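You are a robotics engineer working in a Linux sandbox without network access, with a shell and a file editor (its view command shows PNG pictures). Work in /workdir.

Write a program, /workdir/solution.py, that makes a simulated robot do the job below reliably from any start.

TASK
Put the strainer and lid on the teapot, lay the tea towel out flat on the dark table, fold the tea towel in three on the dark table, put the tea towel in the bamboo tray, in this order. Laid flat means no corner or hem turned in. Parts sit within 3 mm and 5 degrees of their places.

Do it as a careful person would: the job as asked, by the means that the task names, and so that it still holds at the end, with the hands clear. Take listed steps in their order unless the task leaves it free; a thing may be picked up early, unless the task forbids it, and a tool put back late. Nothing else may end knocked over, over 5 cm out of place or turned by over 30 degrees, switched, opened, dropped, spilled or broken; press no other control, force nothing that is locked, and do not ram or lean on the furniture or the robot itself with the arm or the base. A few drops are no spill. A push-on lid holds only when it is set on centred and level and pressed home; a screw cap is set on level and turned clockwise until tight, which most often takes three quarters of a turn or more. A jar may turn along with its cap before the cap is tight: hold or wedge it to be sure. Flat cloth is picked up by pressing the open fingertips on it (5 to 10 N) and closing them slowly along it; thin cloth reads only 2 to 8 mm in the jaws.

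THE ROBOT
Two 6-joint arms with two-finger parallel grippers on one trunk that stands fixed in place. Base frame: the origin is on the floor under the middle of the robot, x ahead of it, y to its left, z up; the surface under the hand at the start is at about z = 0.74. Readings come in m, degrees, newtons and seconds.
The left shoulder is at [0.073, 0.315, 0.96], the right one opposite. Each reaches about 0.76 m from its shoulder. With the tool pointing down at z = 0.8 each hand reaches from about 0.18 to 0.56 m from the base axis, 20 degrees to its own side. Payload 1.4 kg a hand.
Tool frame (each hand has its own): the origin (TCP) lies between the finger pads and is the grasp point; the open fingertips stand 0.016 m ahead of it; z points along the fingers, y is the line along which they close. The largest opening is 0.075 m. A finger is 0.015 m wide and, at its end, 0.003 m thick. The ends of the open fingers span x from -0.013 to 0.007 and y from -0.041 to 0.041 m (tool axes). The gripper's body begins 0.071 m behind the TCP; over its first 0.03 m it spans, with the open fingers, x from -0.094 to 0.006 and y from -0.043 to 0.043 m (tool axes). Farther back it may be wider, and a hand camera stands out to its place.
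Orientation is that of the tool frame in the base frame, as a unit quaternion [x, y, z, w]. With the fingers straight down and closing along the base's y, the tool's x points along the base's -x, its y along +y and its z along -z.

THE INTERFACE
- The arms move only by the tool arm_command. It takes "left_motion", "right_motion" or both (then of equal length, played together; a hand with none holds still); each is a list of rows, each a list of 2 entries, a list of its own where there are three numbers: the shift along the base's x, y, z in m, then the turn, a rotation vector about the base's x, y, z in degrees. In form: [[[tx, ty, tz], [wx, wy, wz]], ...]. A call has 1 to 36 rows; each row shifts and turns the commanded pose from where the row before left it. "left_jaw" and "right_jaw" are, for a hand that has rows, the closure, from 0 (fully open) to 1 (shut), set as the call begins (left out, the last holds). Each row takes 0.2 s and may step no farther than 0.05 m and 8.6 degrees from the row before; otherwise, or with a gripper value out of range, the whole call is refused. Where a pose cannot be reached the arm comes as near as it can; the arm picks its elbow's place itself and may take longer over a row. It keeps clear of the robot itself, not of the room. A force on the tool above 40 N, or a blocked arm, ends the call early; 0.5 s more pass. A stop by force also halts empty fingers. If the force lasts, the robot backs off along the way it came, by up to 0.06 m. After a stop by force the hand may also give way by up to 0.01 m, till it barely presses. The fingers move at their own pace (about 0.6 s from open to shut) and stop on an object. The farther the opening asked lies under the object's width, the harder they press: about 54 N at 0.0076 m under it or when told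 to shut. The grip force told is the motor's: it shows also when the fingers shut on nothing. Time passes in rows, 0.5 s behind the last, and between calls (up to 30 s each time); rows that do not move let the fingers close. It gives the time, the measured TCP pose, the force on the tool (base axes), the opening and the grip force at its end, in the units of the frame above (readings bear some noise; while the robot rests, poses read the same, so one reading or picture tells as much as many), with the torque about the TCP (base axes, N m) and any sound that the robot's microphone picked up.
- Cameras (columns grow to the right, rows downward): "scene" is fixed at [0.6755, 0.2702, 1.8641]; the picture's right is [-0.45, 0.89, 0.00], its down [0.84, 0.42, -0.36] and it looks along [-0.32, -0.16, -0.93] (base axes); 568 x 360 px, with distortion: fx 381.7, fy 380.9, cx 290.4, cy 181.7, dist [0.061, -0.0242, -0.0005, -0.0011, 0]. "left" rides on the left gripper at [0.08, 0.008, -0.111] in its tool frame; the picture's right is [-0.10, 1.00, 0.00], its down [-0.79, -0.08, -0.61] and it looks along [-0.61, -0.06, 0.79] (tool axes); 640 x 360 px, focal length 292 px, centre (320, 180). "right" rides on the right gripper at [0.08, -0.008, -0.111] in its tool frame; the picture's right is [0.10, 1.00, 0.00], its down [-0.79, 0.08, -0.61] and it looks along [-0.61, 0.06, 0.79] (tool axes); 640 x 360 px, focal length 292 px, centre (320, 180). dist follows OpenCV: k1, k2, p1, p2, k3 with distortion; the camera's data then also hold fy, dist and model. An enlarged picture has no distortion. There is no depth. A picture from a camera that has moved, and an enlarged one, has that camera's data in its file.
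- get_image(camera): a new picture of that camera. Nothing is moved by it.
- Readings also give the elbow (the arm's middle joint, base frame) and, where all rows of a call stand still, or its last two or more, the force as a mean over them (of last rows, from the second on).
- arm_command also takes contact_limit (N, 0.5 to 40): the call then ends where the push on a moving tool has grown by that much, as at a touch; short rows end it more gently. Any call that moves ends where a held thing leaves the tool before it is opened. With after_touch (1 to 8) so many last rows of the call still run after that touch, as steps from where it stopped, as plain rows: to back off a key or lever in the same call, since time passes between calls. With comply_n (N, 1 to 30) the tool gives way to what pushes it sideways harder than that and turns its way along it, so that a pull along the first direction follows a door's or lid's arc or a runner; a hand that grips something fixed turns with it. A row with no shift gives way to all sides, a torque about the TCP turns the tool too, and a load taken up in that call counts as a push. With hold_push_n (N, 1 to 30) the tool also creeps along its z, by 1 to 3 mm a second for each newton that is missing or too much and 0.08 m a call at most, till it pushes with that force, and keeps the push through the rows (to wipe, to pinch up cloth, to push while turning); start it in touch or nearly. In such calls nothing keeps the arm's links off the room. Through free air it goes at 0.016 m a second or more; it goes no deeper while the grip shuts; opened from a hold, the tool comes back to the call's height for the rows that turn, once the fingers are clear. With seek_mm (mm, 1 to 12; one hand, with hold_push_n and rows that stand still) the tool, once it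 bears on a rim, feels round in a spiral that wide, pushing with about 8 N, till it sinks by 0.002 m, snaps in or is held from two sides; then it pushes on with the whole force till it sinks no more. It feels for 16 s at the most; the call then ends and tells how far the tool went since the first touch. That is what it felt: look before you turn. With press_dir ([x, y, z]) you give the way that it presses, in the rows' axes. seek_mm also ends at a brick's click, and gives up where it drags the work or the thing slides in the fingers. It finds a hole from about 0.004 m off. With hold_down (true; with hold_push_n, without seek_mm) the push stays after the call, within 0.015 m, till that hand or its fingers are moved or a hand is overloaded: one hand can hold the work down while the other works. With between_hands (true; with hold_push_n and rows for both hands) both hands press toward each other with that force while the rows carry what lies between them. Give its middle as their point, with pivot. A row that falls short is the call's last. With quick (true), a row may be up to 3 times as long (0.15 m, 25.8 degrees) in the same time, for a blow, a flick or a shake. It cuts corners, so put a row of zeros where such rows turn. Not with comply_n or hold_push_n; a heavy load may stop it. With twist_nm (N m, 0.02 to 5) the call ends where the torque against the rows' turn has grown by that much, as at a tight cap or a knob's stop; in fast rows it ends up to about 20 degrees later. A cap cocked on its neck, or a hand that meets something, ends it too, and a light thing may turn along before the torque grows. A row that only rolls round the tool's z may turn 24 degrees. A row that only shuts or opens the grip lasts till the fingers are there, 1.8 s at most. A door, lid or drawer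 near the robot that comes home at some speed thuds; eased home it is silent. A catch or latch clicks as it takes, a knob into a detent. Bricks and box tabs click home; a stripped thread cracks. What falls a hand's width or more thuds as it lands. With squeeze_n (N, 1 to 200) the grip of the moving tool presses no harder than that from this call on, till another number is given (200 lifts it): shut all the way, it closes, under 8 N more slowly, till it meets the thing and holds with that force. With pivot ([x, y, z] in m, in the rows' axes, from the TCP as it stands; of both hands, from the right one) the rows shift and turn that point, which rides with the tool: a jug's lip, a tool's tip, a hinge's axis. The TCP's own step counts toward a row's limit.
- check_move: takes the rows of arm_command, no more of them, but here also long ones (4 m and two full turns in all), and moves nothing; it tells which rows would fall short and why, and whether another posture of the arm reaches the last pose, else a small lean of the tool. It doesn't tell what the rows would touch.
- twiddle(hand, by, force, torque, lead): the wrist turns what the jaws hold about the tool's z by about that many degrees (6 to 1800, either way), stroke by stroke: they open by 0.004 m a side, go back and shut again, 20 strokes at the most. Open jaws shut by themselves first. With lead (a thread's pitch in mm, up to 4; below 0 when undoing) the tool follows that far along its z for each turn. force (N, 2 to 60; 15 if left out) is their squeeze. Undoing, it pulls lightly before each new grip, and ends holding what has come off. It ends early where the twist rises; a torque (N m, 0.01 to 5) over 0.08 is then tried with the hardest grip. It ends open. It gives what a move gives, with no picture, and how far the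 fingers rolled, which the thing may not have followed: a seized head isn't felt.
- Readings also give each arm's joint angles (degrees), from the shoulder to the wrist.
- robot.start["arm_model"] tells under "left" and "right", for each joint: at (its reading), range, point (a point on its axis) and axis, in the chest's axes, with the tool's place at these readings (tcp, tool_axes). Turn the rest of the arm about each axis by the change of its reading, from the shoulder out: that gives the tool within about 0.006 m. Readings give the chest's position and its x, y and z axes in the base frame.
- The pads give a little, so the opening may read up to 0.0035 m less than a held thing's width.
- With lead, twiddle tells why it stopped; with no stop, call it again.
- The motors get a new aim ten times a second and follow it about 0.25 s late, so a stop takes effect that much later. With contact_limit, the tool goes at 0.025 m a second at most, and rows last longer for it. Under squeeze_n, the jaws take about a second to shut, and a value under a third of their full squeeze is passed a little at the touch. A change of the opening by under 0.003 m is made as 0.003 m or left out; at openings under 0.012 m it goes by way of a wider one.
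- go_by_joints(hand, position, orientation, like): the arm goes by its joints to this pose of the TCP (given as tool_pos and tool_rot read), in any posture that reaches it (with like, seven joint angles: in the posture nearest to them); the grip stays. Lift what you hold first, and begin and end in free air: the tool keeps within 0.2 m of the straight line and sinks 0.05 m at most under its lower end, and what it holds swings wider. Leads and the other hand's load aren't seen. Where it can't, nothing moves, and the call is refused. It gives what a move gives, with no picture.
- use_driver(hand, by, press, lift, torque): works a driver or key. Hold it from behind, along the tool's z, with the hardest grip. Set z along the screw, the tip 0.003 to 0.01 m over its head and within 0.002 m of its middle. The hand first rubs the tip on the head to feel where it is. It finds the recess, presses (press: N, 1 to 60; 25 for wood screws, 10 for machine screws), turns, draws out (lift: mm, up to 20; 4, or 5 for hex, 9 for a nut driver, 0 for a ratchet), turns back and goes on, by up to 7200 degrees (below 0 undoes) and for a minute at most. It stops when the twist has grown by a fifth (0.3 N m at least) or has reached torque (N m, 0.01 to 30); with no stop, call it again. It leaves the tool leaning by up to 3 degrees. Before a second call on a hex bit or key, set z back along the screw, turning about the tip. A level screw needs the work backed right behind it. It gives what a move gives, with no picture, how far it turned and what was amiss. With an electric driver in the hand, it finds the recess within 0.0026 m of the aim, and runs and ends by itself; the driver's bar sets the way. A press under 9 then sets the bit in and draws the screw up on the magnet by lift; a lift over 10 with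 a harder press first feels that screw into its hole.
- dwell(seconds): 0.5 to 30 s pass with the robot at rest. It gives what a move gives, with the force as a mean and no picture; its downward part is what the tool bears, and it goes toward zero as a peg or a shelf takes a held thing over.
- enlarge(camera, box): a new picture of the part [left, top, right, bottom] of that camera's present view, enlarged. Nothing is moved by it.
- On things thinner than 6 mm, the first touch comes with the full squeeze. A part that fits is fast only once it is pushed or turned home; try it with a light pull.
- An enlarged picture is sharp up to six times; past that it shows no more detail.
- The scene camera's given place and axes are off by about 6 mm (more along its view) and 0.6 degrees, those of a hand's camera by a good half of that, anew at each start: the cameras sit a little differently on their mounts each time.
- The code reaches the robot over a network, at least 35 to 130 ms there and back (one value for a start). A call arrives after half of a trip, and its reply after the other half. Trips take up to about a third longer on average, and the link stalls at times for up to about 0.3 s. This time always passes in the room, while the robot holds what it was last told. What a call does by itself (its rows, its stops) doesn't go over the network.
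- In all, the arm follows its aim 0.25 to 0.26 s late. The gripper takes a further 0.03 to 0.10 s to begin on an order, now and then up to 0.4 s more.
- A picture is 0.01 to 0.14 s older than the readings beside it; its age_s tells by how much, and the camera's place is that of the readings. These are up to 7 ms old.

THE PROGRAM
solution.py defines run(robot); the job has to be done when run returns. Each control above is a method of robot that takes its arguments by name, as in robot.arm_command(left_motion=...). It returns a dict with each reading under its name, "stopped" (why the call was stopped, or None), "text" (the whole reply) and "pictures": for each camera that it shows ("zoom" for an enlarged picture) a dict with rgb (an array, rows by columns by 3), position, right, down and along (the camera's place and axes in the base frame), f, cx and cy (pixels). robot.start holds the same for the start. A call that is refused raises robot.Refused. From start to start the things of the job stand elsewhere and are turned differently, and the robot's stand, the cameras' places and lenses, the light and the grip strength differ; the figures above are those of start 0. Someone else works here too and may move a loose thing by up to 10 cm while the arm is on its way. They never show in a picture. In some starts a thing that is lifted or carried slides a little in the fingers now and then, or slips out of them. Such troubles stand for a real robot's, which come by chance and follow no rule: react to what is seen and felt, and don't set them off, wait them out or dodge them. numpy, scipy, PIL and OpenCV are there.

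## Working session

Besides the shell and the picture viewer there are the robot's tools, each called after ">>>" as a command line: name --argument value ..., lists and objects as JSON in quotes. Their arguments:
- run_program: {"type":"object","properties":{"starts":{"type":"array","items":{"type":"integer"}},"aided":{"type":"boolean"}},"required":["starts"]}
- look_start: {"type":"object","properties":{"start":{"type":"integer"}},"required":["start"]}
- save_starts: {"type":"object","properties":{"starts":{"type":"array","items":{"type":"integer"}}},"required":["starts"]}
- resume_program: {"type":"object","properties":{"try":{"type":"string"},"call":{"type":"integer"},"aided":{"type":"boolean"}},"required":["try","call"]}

Start 0 reads:
t: 0.0
left_tool_pos: [0.1998, 0.5214, 1.0135]
left_tool_rot: [-0.001, 1.0, 0.004, 0.002]
left_wrist_force: [-0.6, -0.9, -0.2]
left_ft_torque: [0.01, 0.01, 0.0]
left_gripper_width: 0.075
left_gripper_force: 0.0
left_joint angles: [-50.3, 3.5, 0.0, 93.4, 82.8, 90.1, -50.1]
left_elbow: [0.0829, 0.3281, 1.224]
right_tool_pos: [0.271, -0.0265, 0.9834]
right_tool_rot: [-0.001, 1.0, 0.003, -0.003]
right_wrist_force: [0.3, 0.6, 0.1]
right_ft_torque: [0.03, 0.02, 0.03]
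right_gripper_width: 0.075
right_gripper_force: 0.1
right_joint angles: [46.8, 22.9, 0.0, 76.3, 80.8, 89.6, 46.7]
right_elbow: [0.1441, -0.211, 1.2029]
chest position: [0.0002, 0.0001, 0.96]
chest axes: [[1.0, -0.0004, 0.0], [0.0004, 1.0, 0.0], [0.0, 0.0, 1.0]]
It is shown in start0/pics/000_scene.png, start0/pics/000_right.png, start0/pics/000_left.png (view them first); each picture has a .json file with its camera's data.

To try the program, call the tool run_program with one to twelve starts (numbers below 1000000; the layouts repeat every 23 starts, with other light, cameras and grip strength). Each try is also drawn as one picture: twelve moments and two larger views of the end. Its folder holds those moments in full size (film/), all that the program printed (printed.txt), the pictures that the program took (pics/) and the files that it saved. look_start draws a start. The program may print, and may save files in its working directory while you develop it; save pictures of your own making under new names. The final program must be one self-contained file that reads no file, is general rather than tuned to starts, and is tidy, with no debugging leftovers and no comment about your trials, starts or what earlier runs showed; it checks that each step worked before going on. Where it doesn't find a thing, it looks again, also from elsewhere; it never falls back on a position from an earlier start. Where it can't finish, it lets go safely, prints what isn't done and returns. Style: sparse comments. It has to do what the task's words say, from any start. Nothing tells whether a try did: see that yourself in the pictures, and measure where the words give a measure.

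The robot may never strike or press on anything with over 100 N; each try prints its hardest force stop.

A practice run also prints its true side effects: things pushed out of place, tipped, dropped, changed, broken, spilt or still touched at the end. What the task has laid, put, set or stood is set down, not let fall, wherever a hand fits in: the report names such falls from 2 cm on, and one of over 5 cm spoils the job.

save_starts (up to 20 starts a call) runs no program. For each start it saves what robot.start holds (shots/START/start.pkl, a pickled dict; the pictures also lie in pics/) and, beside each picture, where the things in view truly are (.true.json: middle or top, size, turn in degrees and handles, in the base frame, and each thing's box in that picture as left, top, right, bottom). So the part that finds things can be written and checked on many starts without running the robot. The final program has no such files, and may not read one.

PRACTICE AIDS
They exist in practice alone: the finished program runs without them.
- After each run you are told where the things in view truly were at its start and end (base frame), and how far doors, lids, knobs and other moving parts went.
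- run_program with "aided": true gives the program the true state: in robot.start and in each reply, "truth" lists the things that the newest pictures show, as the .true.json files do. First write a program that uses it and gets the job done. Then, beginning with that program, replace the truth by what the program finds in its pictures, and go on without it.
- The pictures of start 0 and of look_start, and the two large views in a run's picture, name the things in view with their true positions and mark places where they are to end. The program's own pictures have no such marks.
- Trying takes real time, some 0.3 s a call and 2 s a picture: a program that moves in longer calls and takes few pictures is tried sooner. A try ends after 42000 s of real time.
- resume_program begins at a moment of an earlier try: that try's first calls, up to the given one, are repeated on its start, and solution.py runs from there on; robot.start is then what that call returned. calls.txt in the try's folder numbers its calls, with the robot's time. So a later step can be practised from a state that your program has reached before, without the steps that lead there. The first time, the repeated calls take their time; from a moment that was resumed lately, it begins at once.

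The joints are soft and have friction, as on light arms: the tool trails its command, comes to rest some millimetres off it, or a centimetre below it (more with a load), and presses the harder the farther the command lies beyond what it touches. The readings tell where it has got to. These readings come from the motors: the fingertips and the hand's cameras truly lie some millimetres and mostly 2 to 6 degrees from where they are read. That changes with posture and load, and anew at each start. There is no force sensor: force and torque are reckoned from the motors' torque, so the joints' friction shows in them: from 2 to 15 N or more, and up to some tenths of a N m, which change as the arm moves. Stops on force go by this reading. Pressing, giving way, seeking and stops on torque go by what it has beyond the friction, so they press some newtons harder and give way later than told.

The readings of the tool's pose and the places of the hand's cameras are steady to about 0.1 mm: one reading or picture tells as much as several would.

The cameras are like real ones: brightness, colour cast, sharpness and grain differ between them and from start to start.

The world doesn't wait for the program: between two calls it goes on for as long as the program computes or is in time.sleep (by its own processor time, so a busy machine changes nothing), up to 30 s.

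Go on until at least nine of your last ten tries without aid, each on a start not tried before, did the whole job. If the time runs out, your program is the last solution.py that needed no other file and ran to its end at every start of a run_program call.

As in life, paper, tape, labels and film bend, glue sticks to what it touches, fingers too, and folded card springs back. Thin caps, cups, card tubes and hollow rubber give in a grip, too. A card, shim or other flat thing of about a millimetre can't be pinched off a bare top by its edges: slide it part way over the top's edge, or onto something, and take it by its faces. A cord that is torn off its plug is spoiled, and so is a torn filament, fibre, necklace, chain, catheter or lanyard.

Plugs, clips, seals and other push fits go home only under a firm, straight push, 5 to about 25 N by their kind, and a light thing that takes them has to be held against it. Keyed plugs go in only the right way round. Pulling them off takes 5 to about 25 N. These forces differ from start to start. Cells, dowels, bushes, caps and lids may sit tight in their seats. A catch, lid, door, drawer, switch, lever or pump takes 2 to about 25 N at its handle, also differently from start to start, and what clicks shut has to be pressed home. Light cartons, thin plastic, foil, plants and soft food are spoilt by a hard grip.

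```bash
cd /workdir; ls -laR . | head -50; cat start0/pics/*.json; nproc; free -g; python3 -c "import cv2, numpy, scipy; print(cv2.__version__, numpy.__version__, scipy.__version__)"; pip list 2>/dev/null
```

```text
.:
total 16
drwxr-xr-x  4 agent agent 4096 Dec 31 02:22 .
drwxr-xr-x 22 root  root  4096 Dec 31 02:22 ..
drwxr-xr-x  2 agent agent 4096 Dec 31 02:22 pics
drwxr-xr-x  3 agent agent 4096 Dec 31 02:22 start0

./pics:
total 8
drwxr-xr-x 2 agent agent 4096 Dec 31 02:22 .
drwxr-xr-x 4 agent agent 4096 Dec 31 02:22 ..

./start0:
total 12
drwxr-xr-x 3 agent agent 4096 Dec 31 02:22 .
drwxr-xr-x 4 agent agent 4096 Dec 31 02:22 ..
drwxr-xr-x 2 agent agent 4096 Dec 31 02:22 pics

./start0/pics:
total 872
drwxr-xr-x 2 agent agent   4096 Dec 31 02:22 .
drwxr-xr-x 3 agent agent   4096 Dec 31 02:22 ..
-rw-r--r-- 1 agent agent    199 Jan  1  1970 000_left.json
-rw-r--r-- 1 agent agent 287602 Jan  1  1970 000_left.png
-rw-r--r-- 1 agent agent    195 Jan  1  1970 000_right.json
-rw-r--r-- 1 agent agent 278277 Jan  1  1970 000_right.png
-rw-r--r-- 1 agent agent    276 Jan  1  1970 000_scene.json
-rw-r--r-- 1 agent agent 301100 Jan  1  1970 000_scene.png
{"position": [0.1194, 0.5282, 1.1251], "right": [0.0957, 0.9954, 0.0057], "down": [0.7864, -0.0791, 0.6126], "along": [0.6103, -0.0542, -0.7903], "f": 292.0, "cx": 320.0, "cy": 180.0, "age_s": 0.028}{"position": [0.1917, -0.0337, 1.095], "right": [-0.0998, 0.995, 0.0046], "down": [0.791, 0.0765, 0.607], "along": [0.6036, 0.0642, -0.7947], "f": 292.0, "cx": 320.0, "cy": 180.0, "age_s": 0.024}{"position": [0.6755, 0.2702, 1.8641], "right": [-0.4465, 0.8948, 0.0], "down": [0.8361, 0.4172, -0.3561], "along": [-0.3187, -0.159, -0.9344], "f": 381.7, "cx": 290.4, "cy": 181.7, "fy": 380.9, "dist": [0.061, -0.0242, -0.0005, -0.0011, 0],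 "model": "radial", "age_s": 0.037}2
               total        used        free      shared  buff/cache   available
Mem:               3           0           3           0           0           3
Swap:              0           0           0
4.12.0 2.3.5 1.16.1
```

View /workdir/start0/pics/000_scene.png

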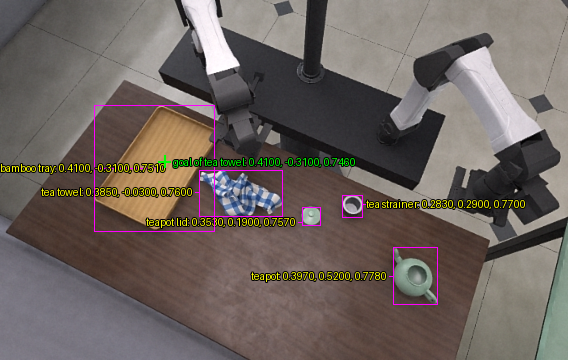

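View /workdir/start0/pics/000_right.png

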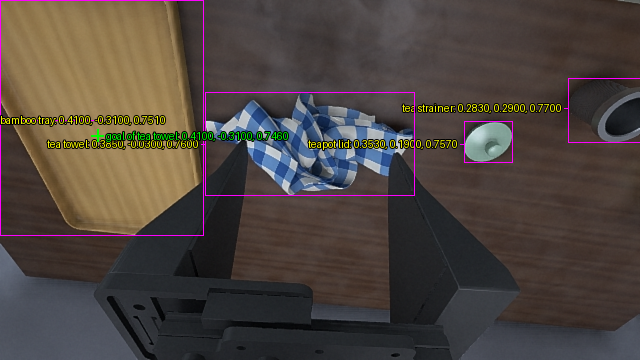

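View /workdir/start0/pics/000_left.png

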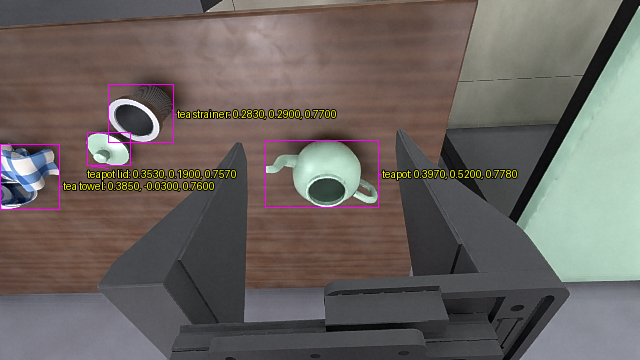

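>>> save_starts --starts '[0,1,2,3,4,5,6,7,8,9,10,11,12,13,14,15,16,17,18,19]'

```text
shots/0: start.pkl, pics/000_scene.true.json, pics/000_right.true.json, pics/000_left.true.json
shots/1: start.pkl, pics/000_scene.true.json, pics/000_right.true.json, pics/000_left.true.json
shots/2: start.pkl, pics/000_scene.true.json, pics/000_right.true.json, pics/000_left.true.json
shots/3: start.pkl, pics/000_scene.true.json, pics/000_right.true.json, pics/000_left.true.json
shots/4: start.pkl, pics/000_scene.true.json, pics/000_right.true.json, pics/000_left.true.json
shots/5: start.pkl, pics/000_scene.true.json, pics/000_right.true.json, pics/000_left.true.json
shots/6: start.pkl, pics/000_scene.true.json, pics/000_right.true.json, pics/000_left.true.json
shots/7: start.pkl, pics/000_scene.true.json, pics/000_right.true.json, pics/000_left.true.json
shots/8: start.pkl, pics/000_scene.true.json, pics/000_right.true.json, pics/000_left.true.json
shots/9: start.pkl, pics/000_scene.true.json, pics/000_right.true.json, pics/000_left.true.json
shots/10: start.pkl, pics/000_scene.true.json, pics/000_right.true.json, pics/000_left.true.json
shots/11: start.pkl, pics/000_scene.true.json, pics/000_right.true.json, pics/000_left.true.json
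shots/12: start.pkl, pics/000_scene.true.json, pics/000_right.true.json, pics/000_left.true.json
shots/13: start.pkl, pics/000_scene.true.json, pics/000_right.true.json, pics/000_left.true.json
shots/14: start.pkl, pics/000_scene.true.json, pics/000_right.true.json, pics/000_left.true.json
shots/15: start.pkl, pics/000_scene.true.json, pics/000_right.true.json, pics/000_left.true.json
shots/16: start.pkl, pics/000_scene.true.json, pics/000_right.true.json, pics/000_left.true.json
shots/17: start.pkl, pics/000_scene.true.json, pics/000_right.true.json, pics/000_left.true.json
shots/18: start.pkl, pics/000_scene.true.json, pics/000_right.true.json, pics/000_left.true.json
shots/19: start.pkl, pics/000_scene.true.json, pics/000_right.true.json, pics/000_left.true.json
```

>>> save_starts --starts '[20,21,22,23,24,25,26,27,28,29,30,31,32,33,34,35,36,37,38,39]'

```text
shots/20: start.pkl, pics/000_scene.true.json, pics/000_right.true.json, pics/000_left.true.json
shots/21: start.pkl, pics/000_scene.true.json, pics/000_right.true.json, pics/000_left.true.json
shots/22: start.pkl, pics/000_scene.true.json, pics/000_right.true.json, pics/000_left.true.json
shots/23: start.pkl, pics/000_scene.true.json, pics/000_right.true.json, pics/000_left.true.json
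shots/24: start.pkl, pics/000_scene.true.json, pics/000_right.true.json, pics/000_left.true.json
shots/25: start.pkl, pics/000_scene.true.json, pics/000_right.true.json, pics/000_left.true.json
shots/26: start.pkl, pics/000_scene.true.json, pics/000_right.true.json, pics/000_left.true.json
shots/27: start.pkl, pics/000_scene.true.json, pics/000_right.true.json, pics/000_left.true.json
shots/28: start.pkl, pics/000_scene.true.json, pics/000_right.true.json, pics/000_left.true.json
shots/29: start.pkl, pics/000_scene.true.json, pics/000_right.true.json, pics/000_left.true.json
shots/30: start.pkl, pics/000_scene.true.json, pics/000_right.true.json, pics/000_left.true.json
shots/31: start.pkl, pics/000_scene.true.json, pics/000_right.true.json, pics/000_left.true.json
shots/32: start.pkl, pics/000_scene.true.json, pics/000_right.true.json, pics/000_left.true.json
shots/33: start.pkl, pics/000_scene.true.json, pics/000_right.true.json, pics/000_left.true.json
shots/34: start.pkl, pics/000_scene.true.json, pics/000_right.true.json, pics/000_left.true.json
shots/35: start.pkl, pics/000_scene.true.json, pics/000_right.true.json, pics/000_left.true.json
shots/36: start.pkl, pics/000_scene.true.json, pics/000_right.true.json, pics/000_left.true.json
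shots/37: start.pkl, pics/000_scene.true.json, pics/000_right.true.json, pics/000_left.true.json
shots/38: start.pkl, pics/000_scene.true.json, pics/000_right.true.json, pics/000_left.true.json
shots/39: start.pkl, pics/000_scene.true.json, pics/000_right.true.json, pics/000_left.true.json
```

```bash
cd /workdir; cat shots/0/pics/000_scene.true.json; echo; cat shots/0/pics/000_left.true.json; echo; python3 -c "
import pickle, pprint
d=pickle.load(open('shots/0/start.pkl','rb'))
for k,v in d.items():
    if k=='pictures':
        for c,p in v.items(): print(c,{a:(b if a!='rgb' else b.shape) for a,b in p.items()})
    else: print(k); pprint.pprint(v,width=200)
"; python3 -c "import matplotlib" ; python3 -c "import mujoco"; python3 -c "import torch"; python3 -c "import sklearn";  python3 -c "import skimage"; which gcc g++ cc; python3 --version
```

```text
{"time_s": 0.0, "things": [{"name": "teapot", "centre": [0.397, 0.52, 0.778], "size": [0.18, 0.101, 0.076], "yaw": 62.0, "tilt": 0, "foot_top_z": [0.74, 0.816], "box": [393, 247, 437, 304]}, {"name": "tea strainer", "centre": [0.283, 0.29, 0.77], "size": [0.058, 0.058, 0.06], "yaw": -4.0, "tilt": 0, "foot_top_z": [0.74, 0.8], "box": [342, 195, 362, 217]}, {"name": "teapot lid", "centre": [0.353, 0.19, 0.757], "size": [0.058, 0.058, 0.035], "yaw": -62.0, "tilt": 0, "foot_top_z": [0.74, 0.775], "box": [302, 207, 320, 225]}, {"name": "tea towel", "centre": [0.385, -0.03, 0.76], "corners": [[0.399, -0.177, 0.741], [0.403, 0.072, 0.741], [0.352, 0.092, 0.741], [0.372, -0.18, 0.748]], "top_z": 0.812, "own_corners": [[0.403, 0.072, 0.741], [0.347, 0.009, 0.741], [0.399, -0.177, 0.741], [0.389, -0.053, 0.796]], "lies_open": 0.18, "box": [199, 170, 282, 216]}, {"name": "dark table", "top": [0.485, 0.05, 0.74], "size": [1.28, 0.58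], "yaw": -90.0}, {"name": "towel tray", "top": [0.41, -0.31, 0.746], "size": [0.218, 0.358], "yaw": -90.0}, {"name": "bamboo tray", "centre": [0.41, -0.31, 0.751], "size": [0.23, 0.37, 0.022], "yaw": -90.0, "tilt": 0, "foot_top_z": [0.74, 0.762], "box": [94, 105, 214, 231]}]}
{"time_s": 0.0, "things": [{"name": "teapot", "centre": [0.397, 0.52, 0.778], "size": [0.18, 0.101, 0.076], "yaw": 62.0, "tilt": 0, "foot_top_z": [0.74, 0.816], "box": [265, 140, 378, 207]}, {"name": "tea strainer", "centre": [0.283, 0.29, 0.77], "size": [0.058, 0.058, 0.06], "yaw": -4.0, "tilt": 0, "foot_top_z": [0.74, 0.8], "box": [108, 84, 173, 142]}, {"name": "teapot lid", "centre": [0.353, 0.19, 0.757], "size": [0.058, 0.058, 0.035], "yaw": -62.0, "tilt": 0, "foot_top_z": [0.74, 0.775], "box": [87, 132, 130, 165]}, {"name": "tea towel", "centre": [0.385, -0.03, 0.76], "corners": [[0.399, -0.177, 0.741], [0.403, 0.072, 0.741], [0.352, 0.092, 0.741], [0.372, -0.18, 0.748]], "top_z": 0.812, "own_corners": [[0.403, 0.072, 0.741], [0.347, 0.009, 0.741], [0.399, -0.177, 0.741], [0.389, -0.053, 0.796]], "lies_open": 0.18, "box": [0, 144, 59, 209]}, {"name": "dark table", "top": [0.485, 0.05, 0.74], "size": [1.28, 0.58], "yaw": -90.0}, {"name": "towel tray", "top": [0.41, -0.31, 0.746], "size": [0.218, 0.358], "yaw": -90.0}, {"name": "bamboo tray", "centre": [0.41, -0.31, 0.751], "size": [0.23, 0.37, 0.022], "yaw": -90.0, "tilt": 0, "foot_top_z": [0.74, 0.762]}]}
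stopped
None
text
('t: 0.0\n'
 'left_tool_pos: [0.1998, 0.5214, 1.0135]\n'
 'left_tool_rot: [-0.001, 1.0, 0.004, 0.002]\n'
 'left_wrist_force: [-0.6, -0.9, -0.2]\n'
 'left_ft_torque: [0.01, 0.01, 0.0]\n'
 'left_gripper_width: 0.075\n'
 'left_gripper_force: 0.0\n'
 'left_joint angles: [-50.3, 3.5, 0.0, 93.4, 82.8, 90.1, -50.1]\n'
 'left_elbow: [0.0829, 0.3281, 1.224]\n'
 'right_tool_pos: [0.271, -0.0265, 0.9834]\n'
 'right_tool_rot: [-0.001, 1.0, 0.003, -0.003]\n'
 'right_wrist_force: [0.3, 0.6, 0.1]\n'
 'right_ft_torque: [0.03, 0.02, 0.03]\n'
 'right_gripper_width: 0.075\n'
 'right_gripper_force: 0.1\n'
 'right_joint angles: [46.8, 22.9, 0.0, 76.3, 80.8, 89.6, 46.7]\n'
 'right_elbow: [0.1441, -0.211, 1.2029]\n'
 'chest position: [0.0002, 0.0001, 0.96]\n'
 'chest axes: [[1.0, -0.0004, 0.0], [0.0004, 1.0, 0.0], [0.0, 0.0, 1.0]]')
t
0.0
left_tool_pos
[0.1998, 0.5214, 1.0135]
left_tool_rot
[-0.001, 1.0, 0.004, 0.002]
left_wrist_force
[-0.6, -0.9, -0.2]
left_ft_torque
[0.01, 0.01, 0.0]
left_gripper_width
0.075
left_gripper_force
0.0
left_joint angles
[-50.3, 3.5, 0.0, 93.4, 82.8, 90.1, -50.1]
left_elbow
[0.0829, 0.3281, 1.224]
right_tool_pos
[0.271, -0.0265, 0.9834]
right_tool_rot
[-0.001, 1.0, 0.003, -0.003]
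right_wrist_force
[0.3, 0.6, 0.1]
right_ft_torque
[0.03, 0.02, 0.03]
right_gripper_width
0.075
right_gripper_force
0.1
right_joint angles
[46.8, 22.9, 0.0, 76.3, 80.8, 89.6, 46.7]
right_elbow
[0.1441, -0.211, 1.2029]
chest position
[0.0002, 0.0001, 0.96]
chest axes
[[1.0, -0.0004, 0.0], [0.0004, 1.0, 0.0], [0.0, 0.0, 1.0]]
scene {'position': array([0.6755, 0.2702, 1.8641]), 'right': array([-0.4465,  0.8948,  0.    ]), 'down': array([ 0.8361,  0.4172, -0.3561]), 'along': array([-0.3187, -0.159 , -0.9344]), 'f': 381.7, 'cx': 290.4, 'cy': 181.7, 'fy': 380.9, 'dist': array([ 0.061 , -0.0242, -0.0005, -0.0011,  0.    ]), 'model': 'radial', 'age_s': 0.037, 'rgb': (360, 568, 3)}
right {'position': array([ 0.1917, -0.0337,  1.095 ]), 'right': array([-0.0998,  0.995 ,  0.0046]), 'down': array([0.791 , 0.0765, 0.607 ]), 'along': array([ 0.6036,  0.0642, -0.7947]), 'f': 292.0, 'cx': 320.0, 'cy': 180.0, 'age_s': 0.024, 'rgb': (360, 640, 3)}
left {'position': array([0.1194, 0.5282, 1.1251]), 'right': array([0.0957, 0.9954, 0.0057]), 'down': array([ 0.7864, -0.0791,  0.6126]), 'along': array([ 0.6103, -0.0542, -0.7903]), 'f': 292.0, 'cx': 320.0, 'cy': 180.0, 'age_s': 0.028, 'rgb': (360, 640, 3)}
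arm_model
{'left': {'at': [-50.28, 3.46, 0.0, 93.38, 82.75, 90.12, -50.14],
          'axis': [[0.0, 0.0, -1.0], [-0.7692, 0.639, 0.0], [0.0, 0.0, 0.0], [-0.7692, 0.639, 0.0], [-0.7692, 0.639, 0.0], [0.639, 0.7692, 0.007], [-0.0029, -0.0068, 1.0]],
          'point': [[0.06, 0.3, -0.0409], [0.0728, 0.3154, 0.0], [0.0728, 0.3154, 0.0], [0.083, 0.3276, 0.2635], [0.243, 0.5202, 0.2939], [0.2685, 0.551, 0.2202], [0.2434, 0.5209, 0.1846]],
          'range': [[-148.0, 173.0], [-88.0, 118.0], [0.0, 0.0], [2.0, 175.0], [-88.0, 88.0], [2.0, 178.0], [-118.0, 118.0]],
          'slides': [False, False, False, False, False, False, False],
          'tcp': [0.1998, 0.5217, 0.0535],
          'tool_axes': [[-1.0, -0.0026, -0.0029], [-0.0026, 1.0, 0.0068], [0.0029, 0.0068, -1.0]]},
 'right': {'at': [46.84, 22.89, 0.0, 76.27, 80.83, 89.58, 46.68],
           'axis': [[0.0, 0.0, 1.0], [-0.7295, 0.684, 0.0], [0.0, 0.0, 0.0], [-0.7295, 0.684, 0.0], [-0.7295, 0.684, 0.0], [-0.684, -0.7295, -0.0002], [-0.0052, 0.0052, -1.0]],
           'point': [[0.06, -0.3, -0.0409], [0.0737, -0.2854, 0.0], [0.0737, -0.2854, 0.0], [0.1439, -0.2105, 0.2432], [0.3159, -0.0271, 0.2634], [0.3429, 0.0017, 0.1894], [0.3157, -0.0269, 0.1541]],
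           'range': [[-148.0, 173.0], [-88.0, 118.0], [0.0, 0.0], [2.0, 175.0], [-88.0, 88.0], [2.0, 178.0], [-118.0, 118.0]],
           'slides': [False, False, False, False, False, False, False],
           'tcp': [0.271, -0.0263, 0.0234],
           'tool_axes': [[-1.0, -0.0029, 0.0052], [-0.0029, 1.0, 0.0052], [-0.0052, 0.0052, -1.0]]}}
Python 3.13.15Traceback (most recent call last):
  File "<string>", line 1, in <module>
    import matplotlib
ModuleNotFoundError: No module named 'matplotlib'
Traceback (most recent call last):
  File "<string>", line 1, in <module>
    import torch
ModuleNotFoundError: No module named 'torch'
Traceback (most recent call last):
  File "<string>", line 1, in <module>
    import sklearn
ModuleNotFoundError: No module named 'sklearn'
Traceback (most recent call last):
  File "<string>", line 1, in <module>
    import skimage
ModuleNotFoundError: No module named 'skimage'
which: no gcc in (/usr/local/sbin:/usr/local/bin:/usr/sbin:/usr/bin:/sbin:/bin)
which: no g++ in (/usr/local/sbin:/usr/local/bin:/usr/sbin:/usr/bin:/sbin:/bin)
which: no cc in (/usr/local/sbin:/usr/local/bin:/usr/sbin:/usr/bin:/sbin:/bin)
```

```bash
cd /workdir; mkdir -p tmp; python3 -c "
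import cv2, numpy as np
for k in range(2):
    ims=[cv2.imread(f'shots/{i}/pics/000_scene.png') for i in range(k*12,k*12+12)]
    print([i.shape for i in ims])
    ims=[cv2.putText(cv2.resize(im,(568,360)),str(k*12+j),(5,25),0,0.8,(0,255,255),2) for j,im in enumerate(ims)]
    cv2.imwrite(f'tmp/m{k}.png',np.vstack([np.hstack(ims[r*3:r*3+3]) for r in range(4)]))
"
```

```text
[(360, 568, 3), (360, 568, 3), (360, 568, 3), (360, 568, 3), (360, 568, 3), (360, 568, 3), (360, 568, 3), (360, 568, 3), (360, 568, 3), (360, 568, 3), (360, 568, 3), (360, 568, 3)]
[(360, 568, 3), (360, 568, 3), (360, 568, 3), (360, 568, 3), (360, 568, 3), (360, 568, 3), (360, 568, 3), (360, 568, 3), (360, 568, 3), (360, 568, 3), (360, 568, 3), (360, 568, 3)]
```

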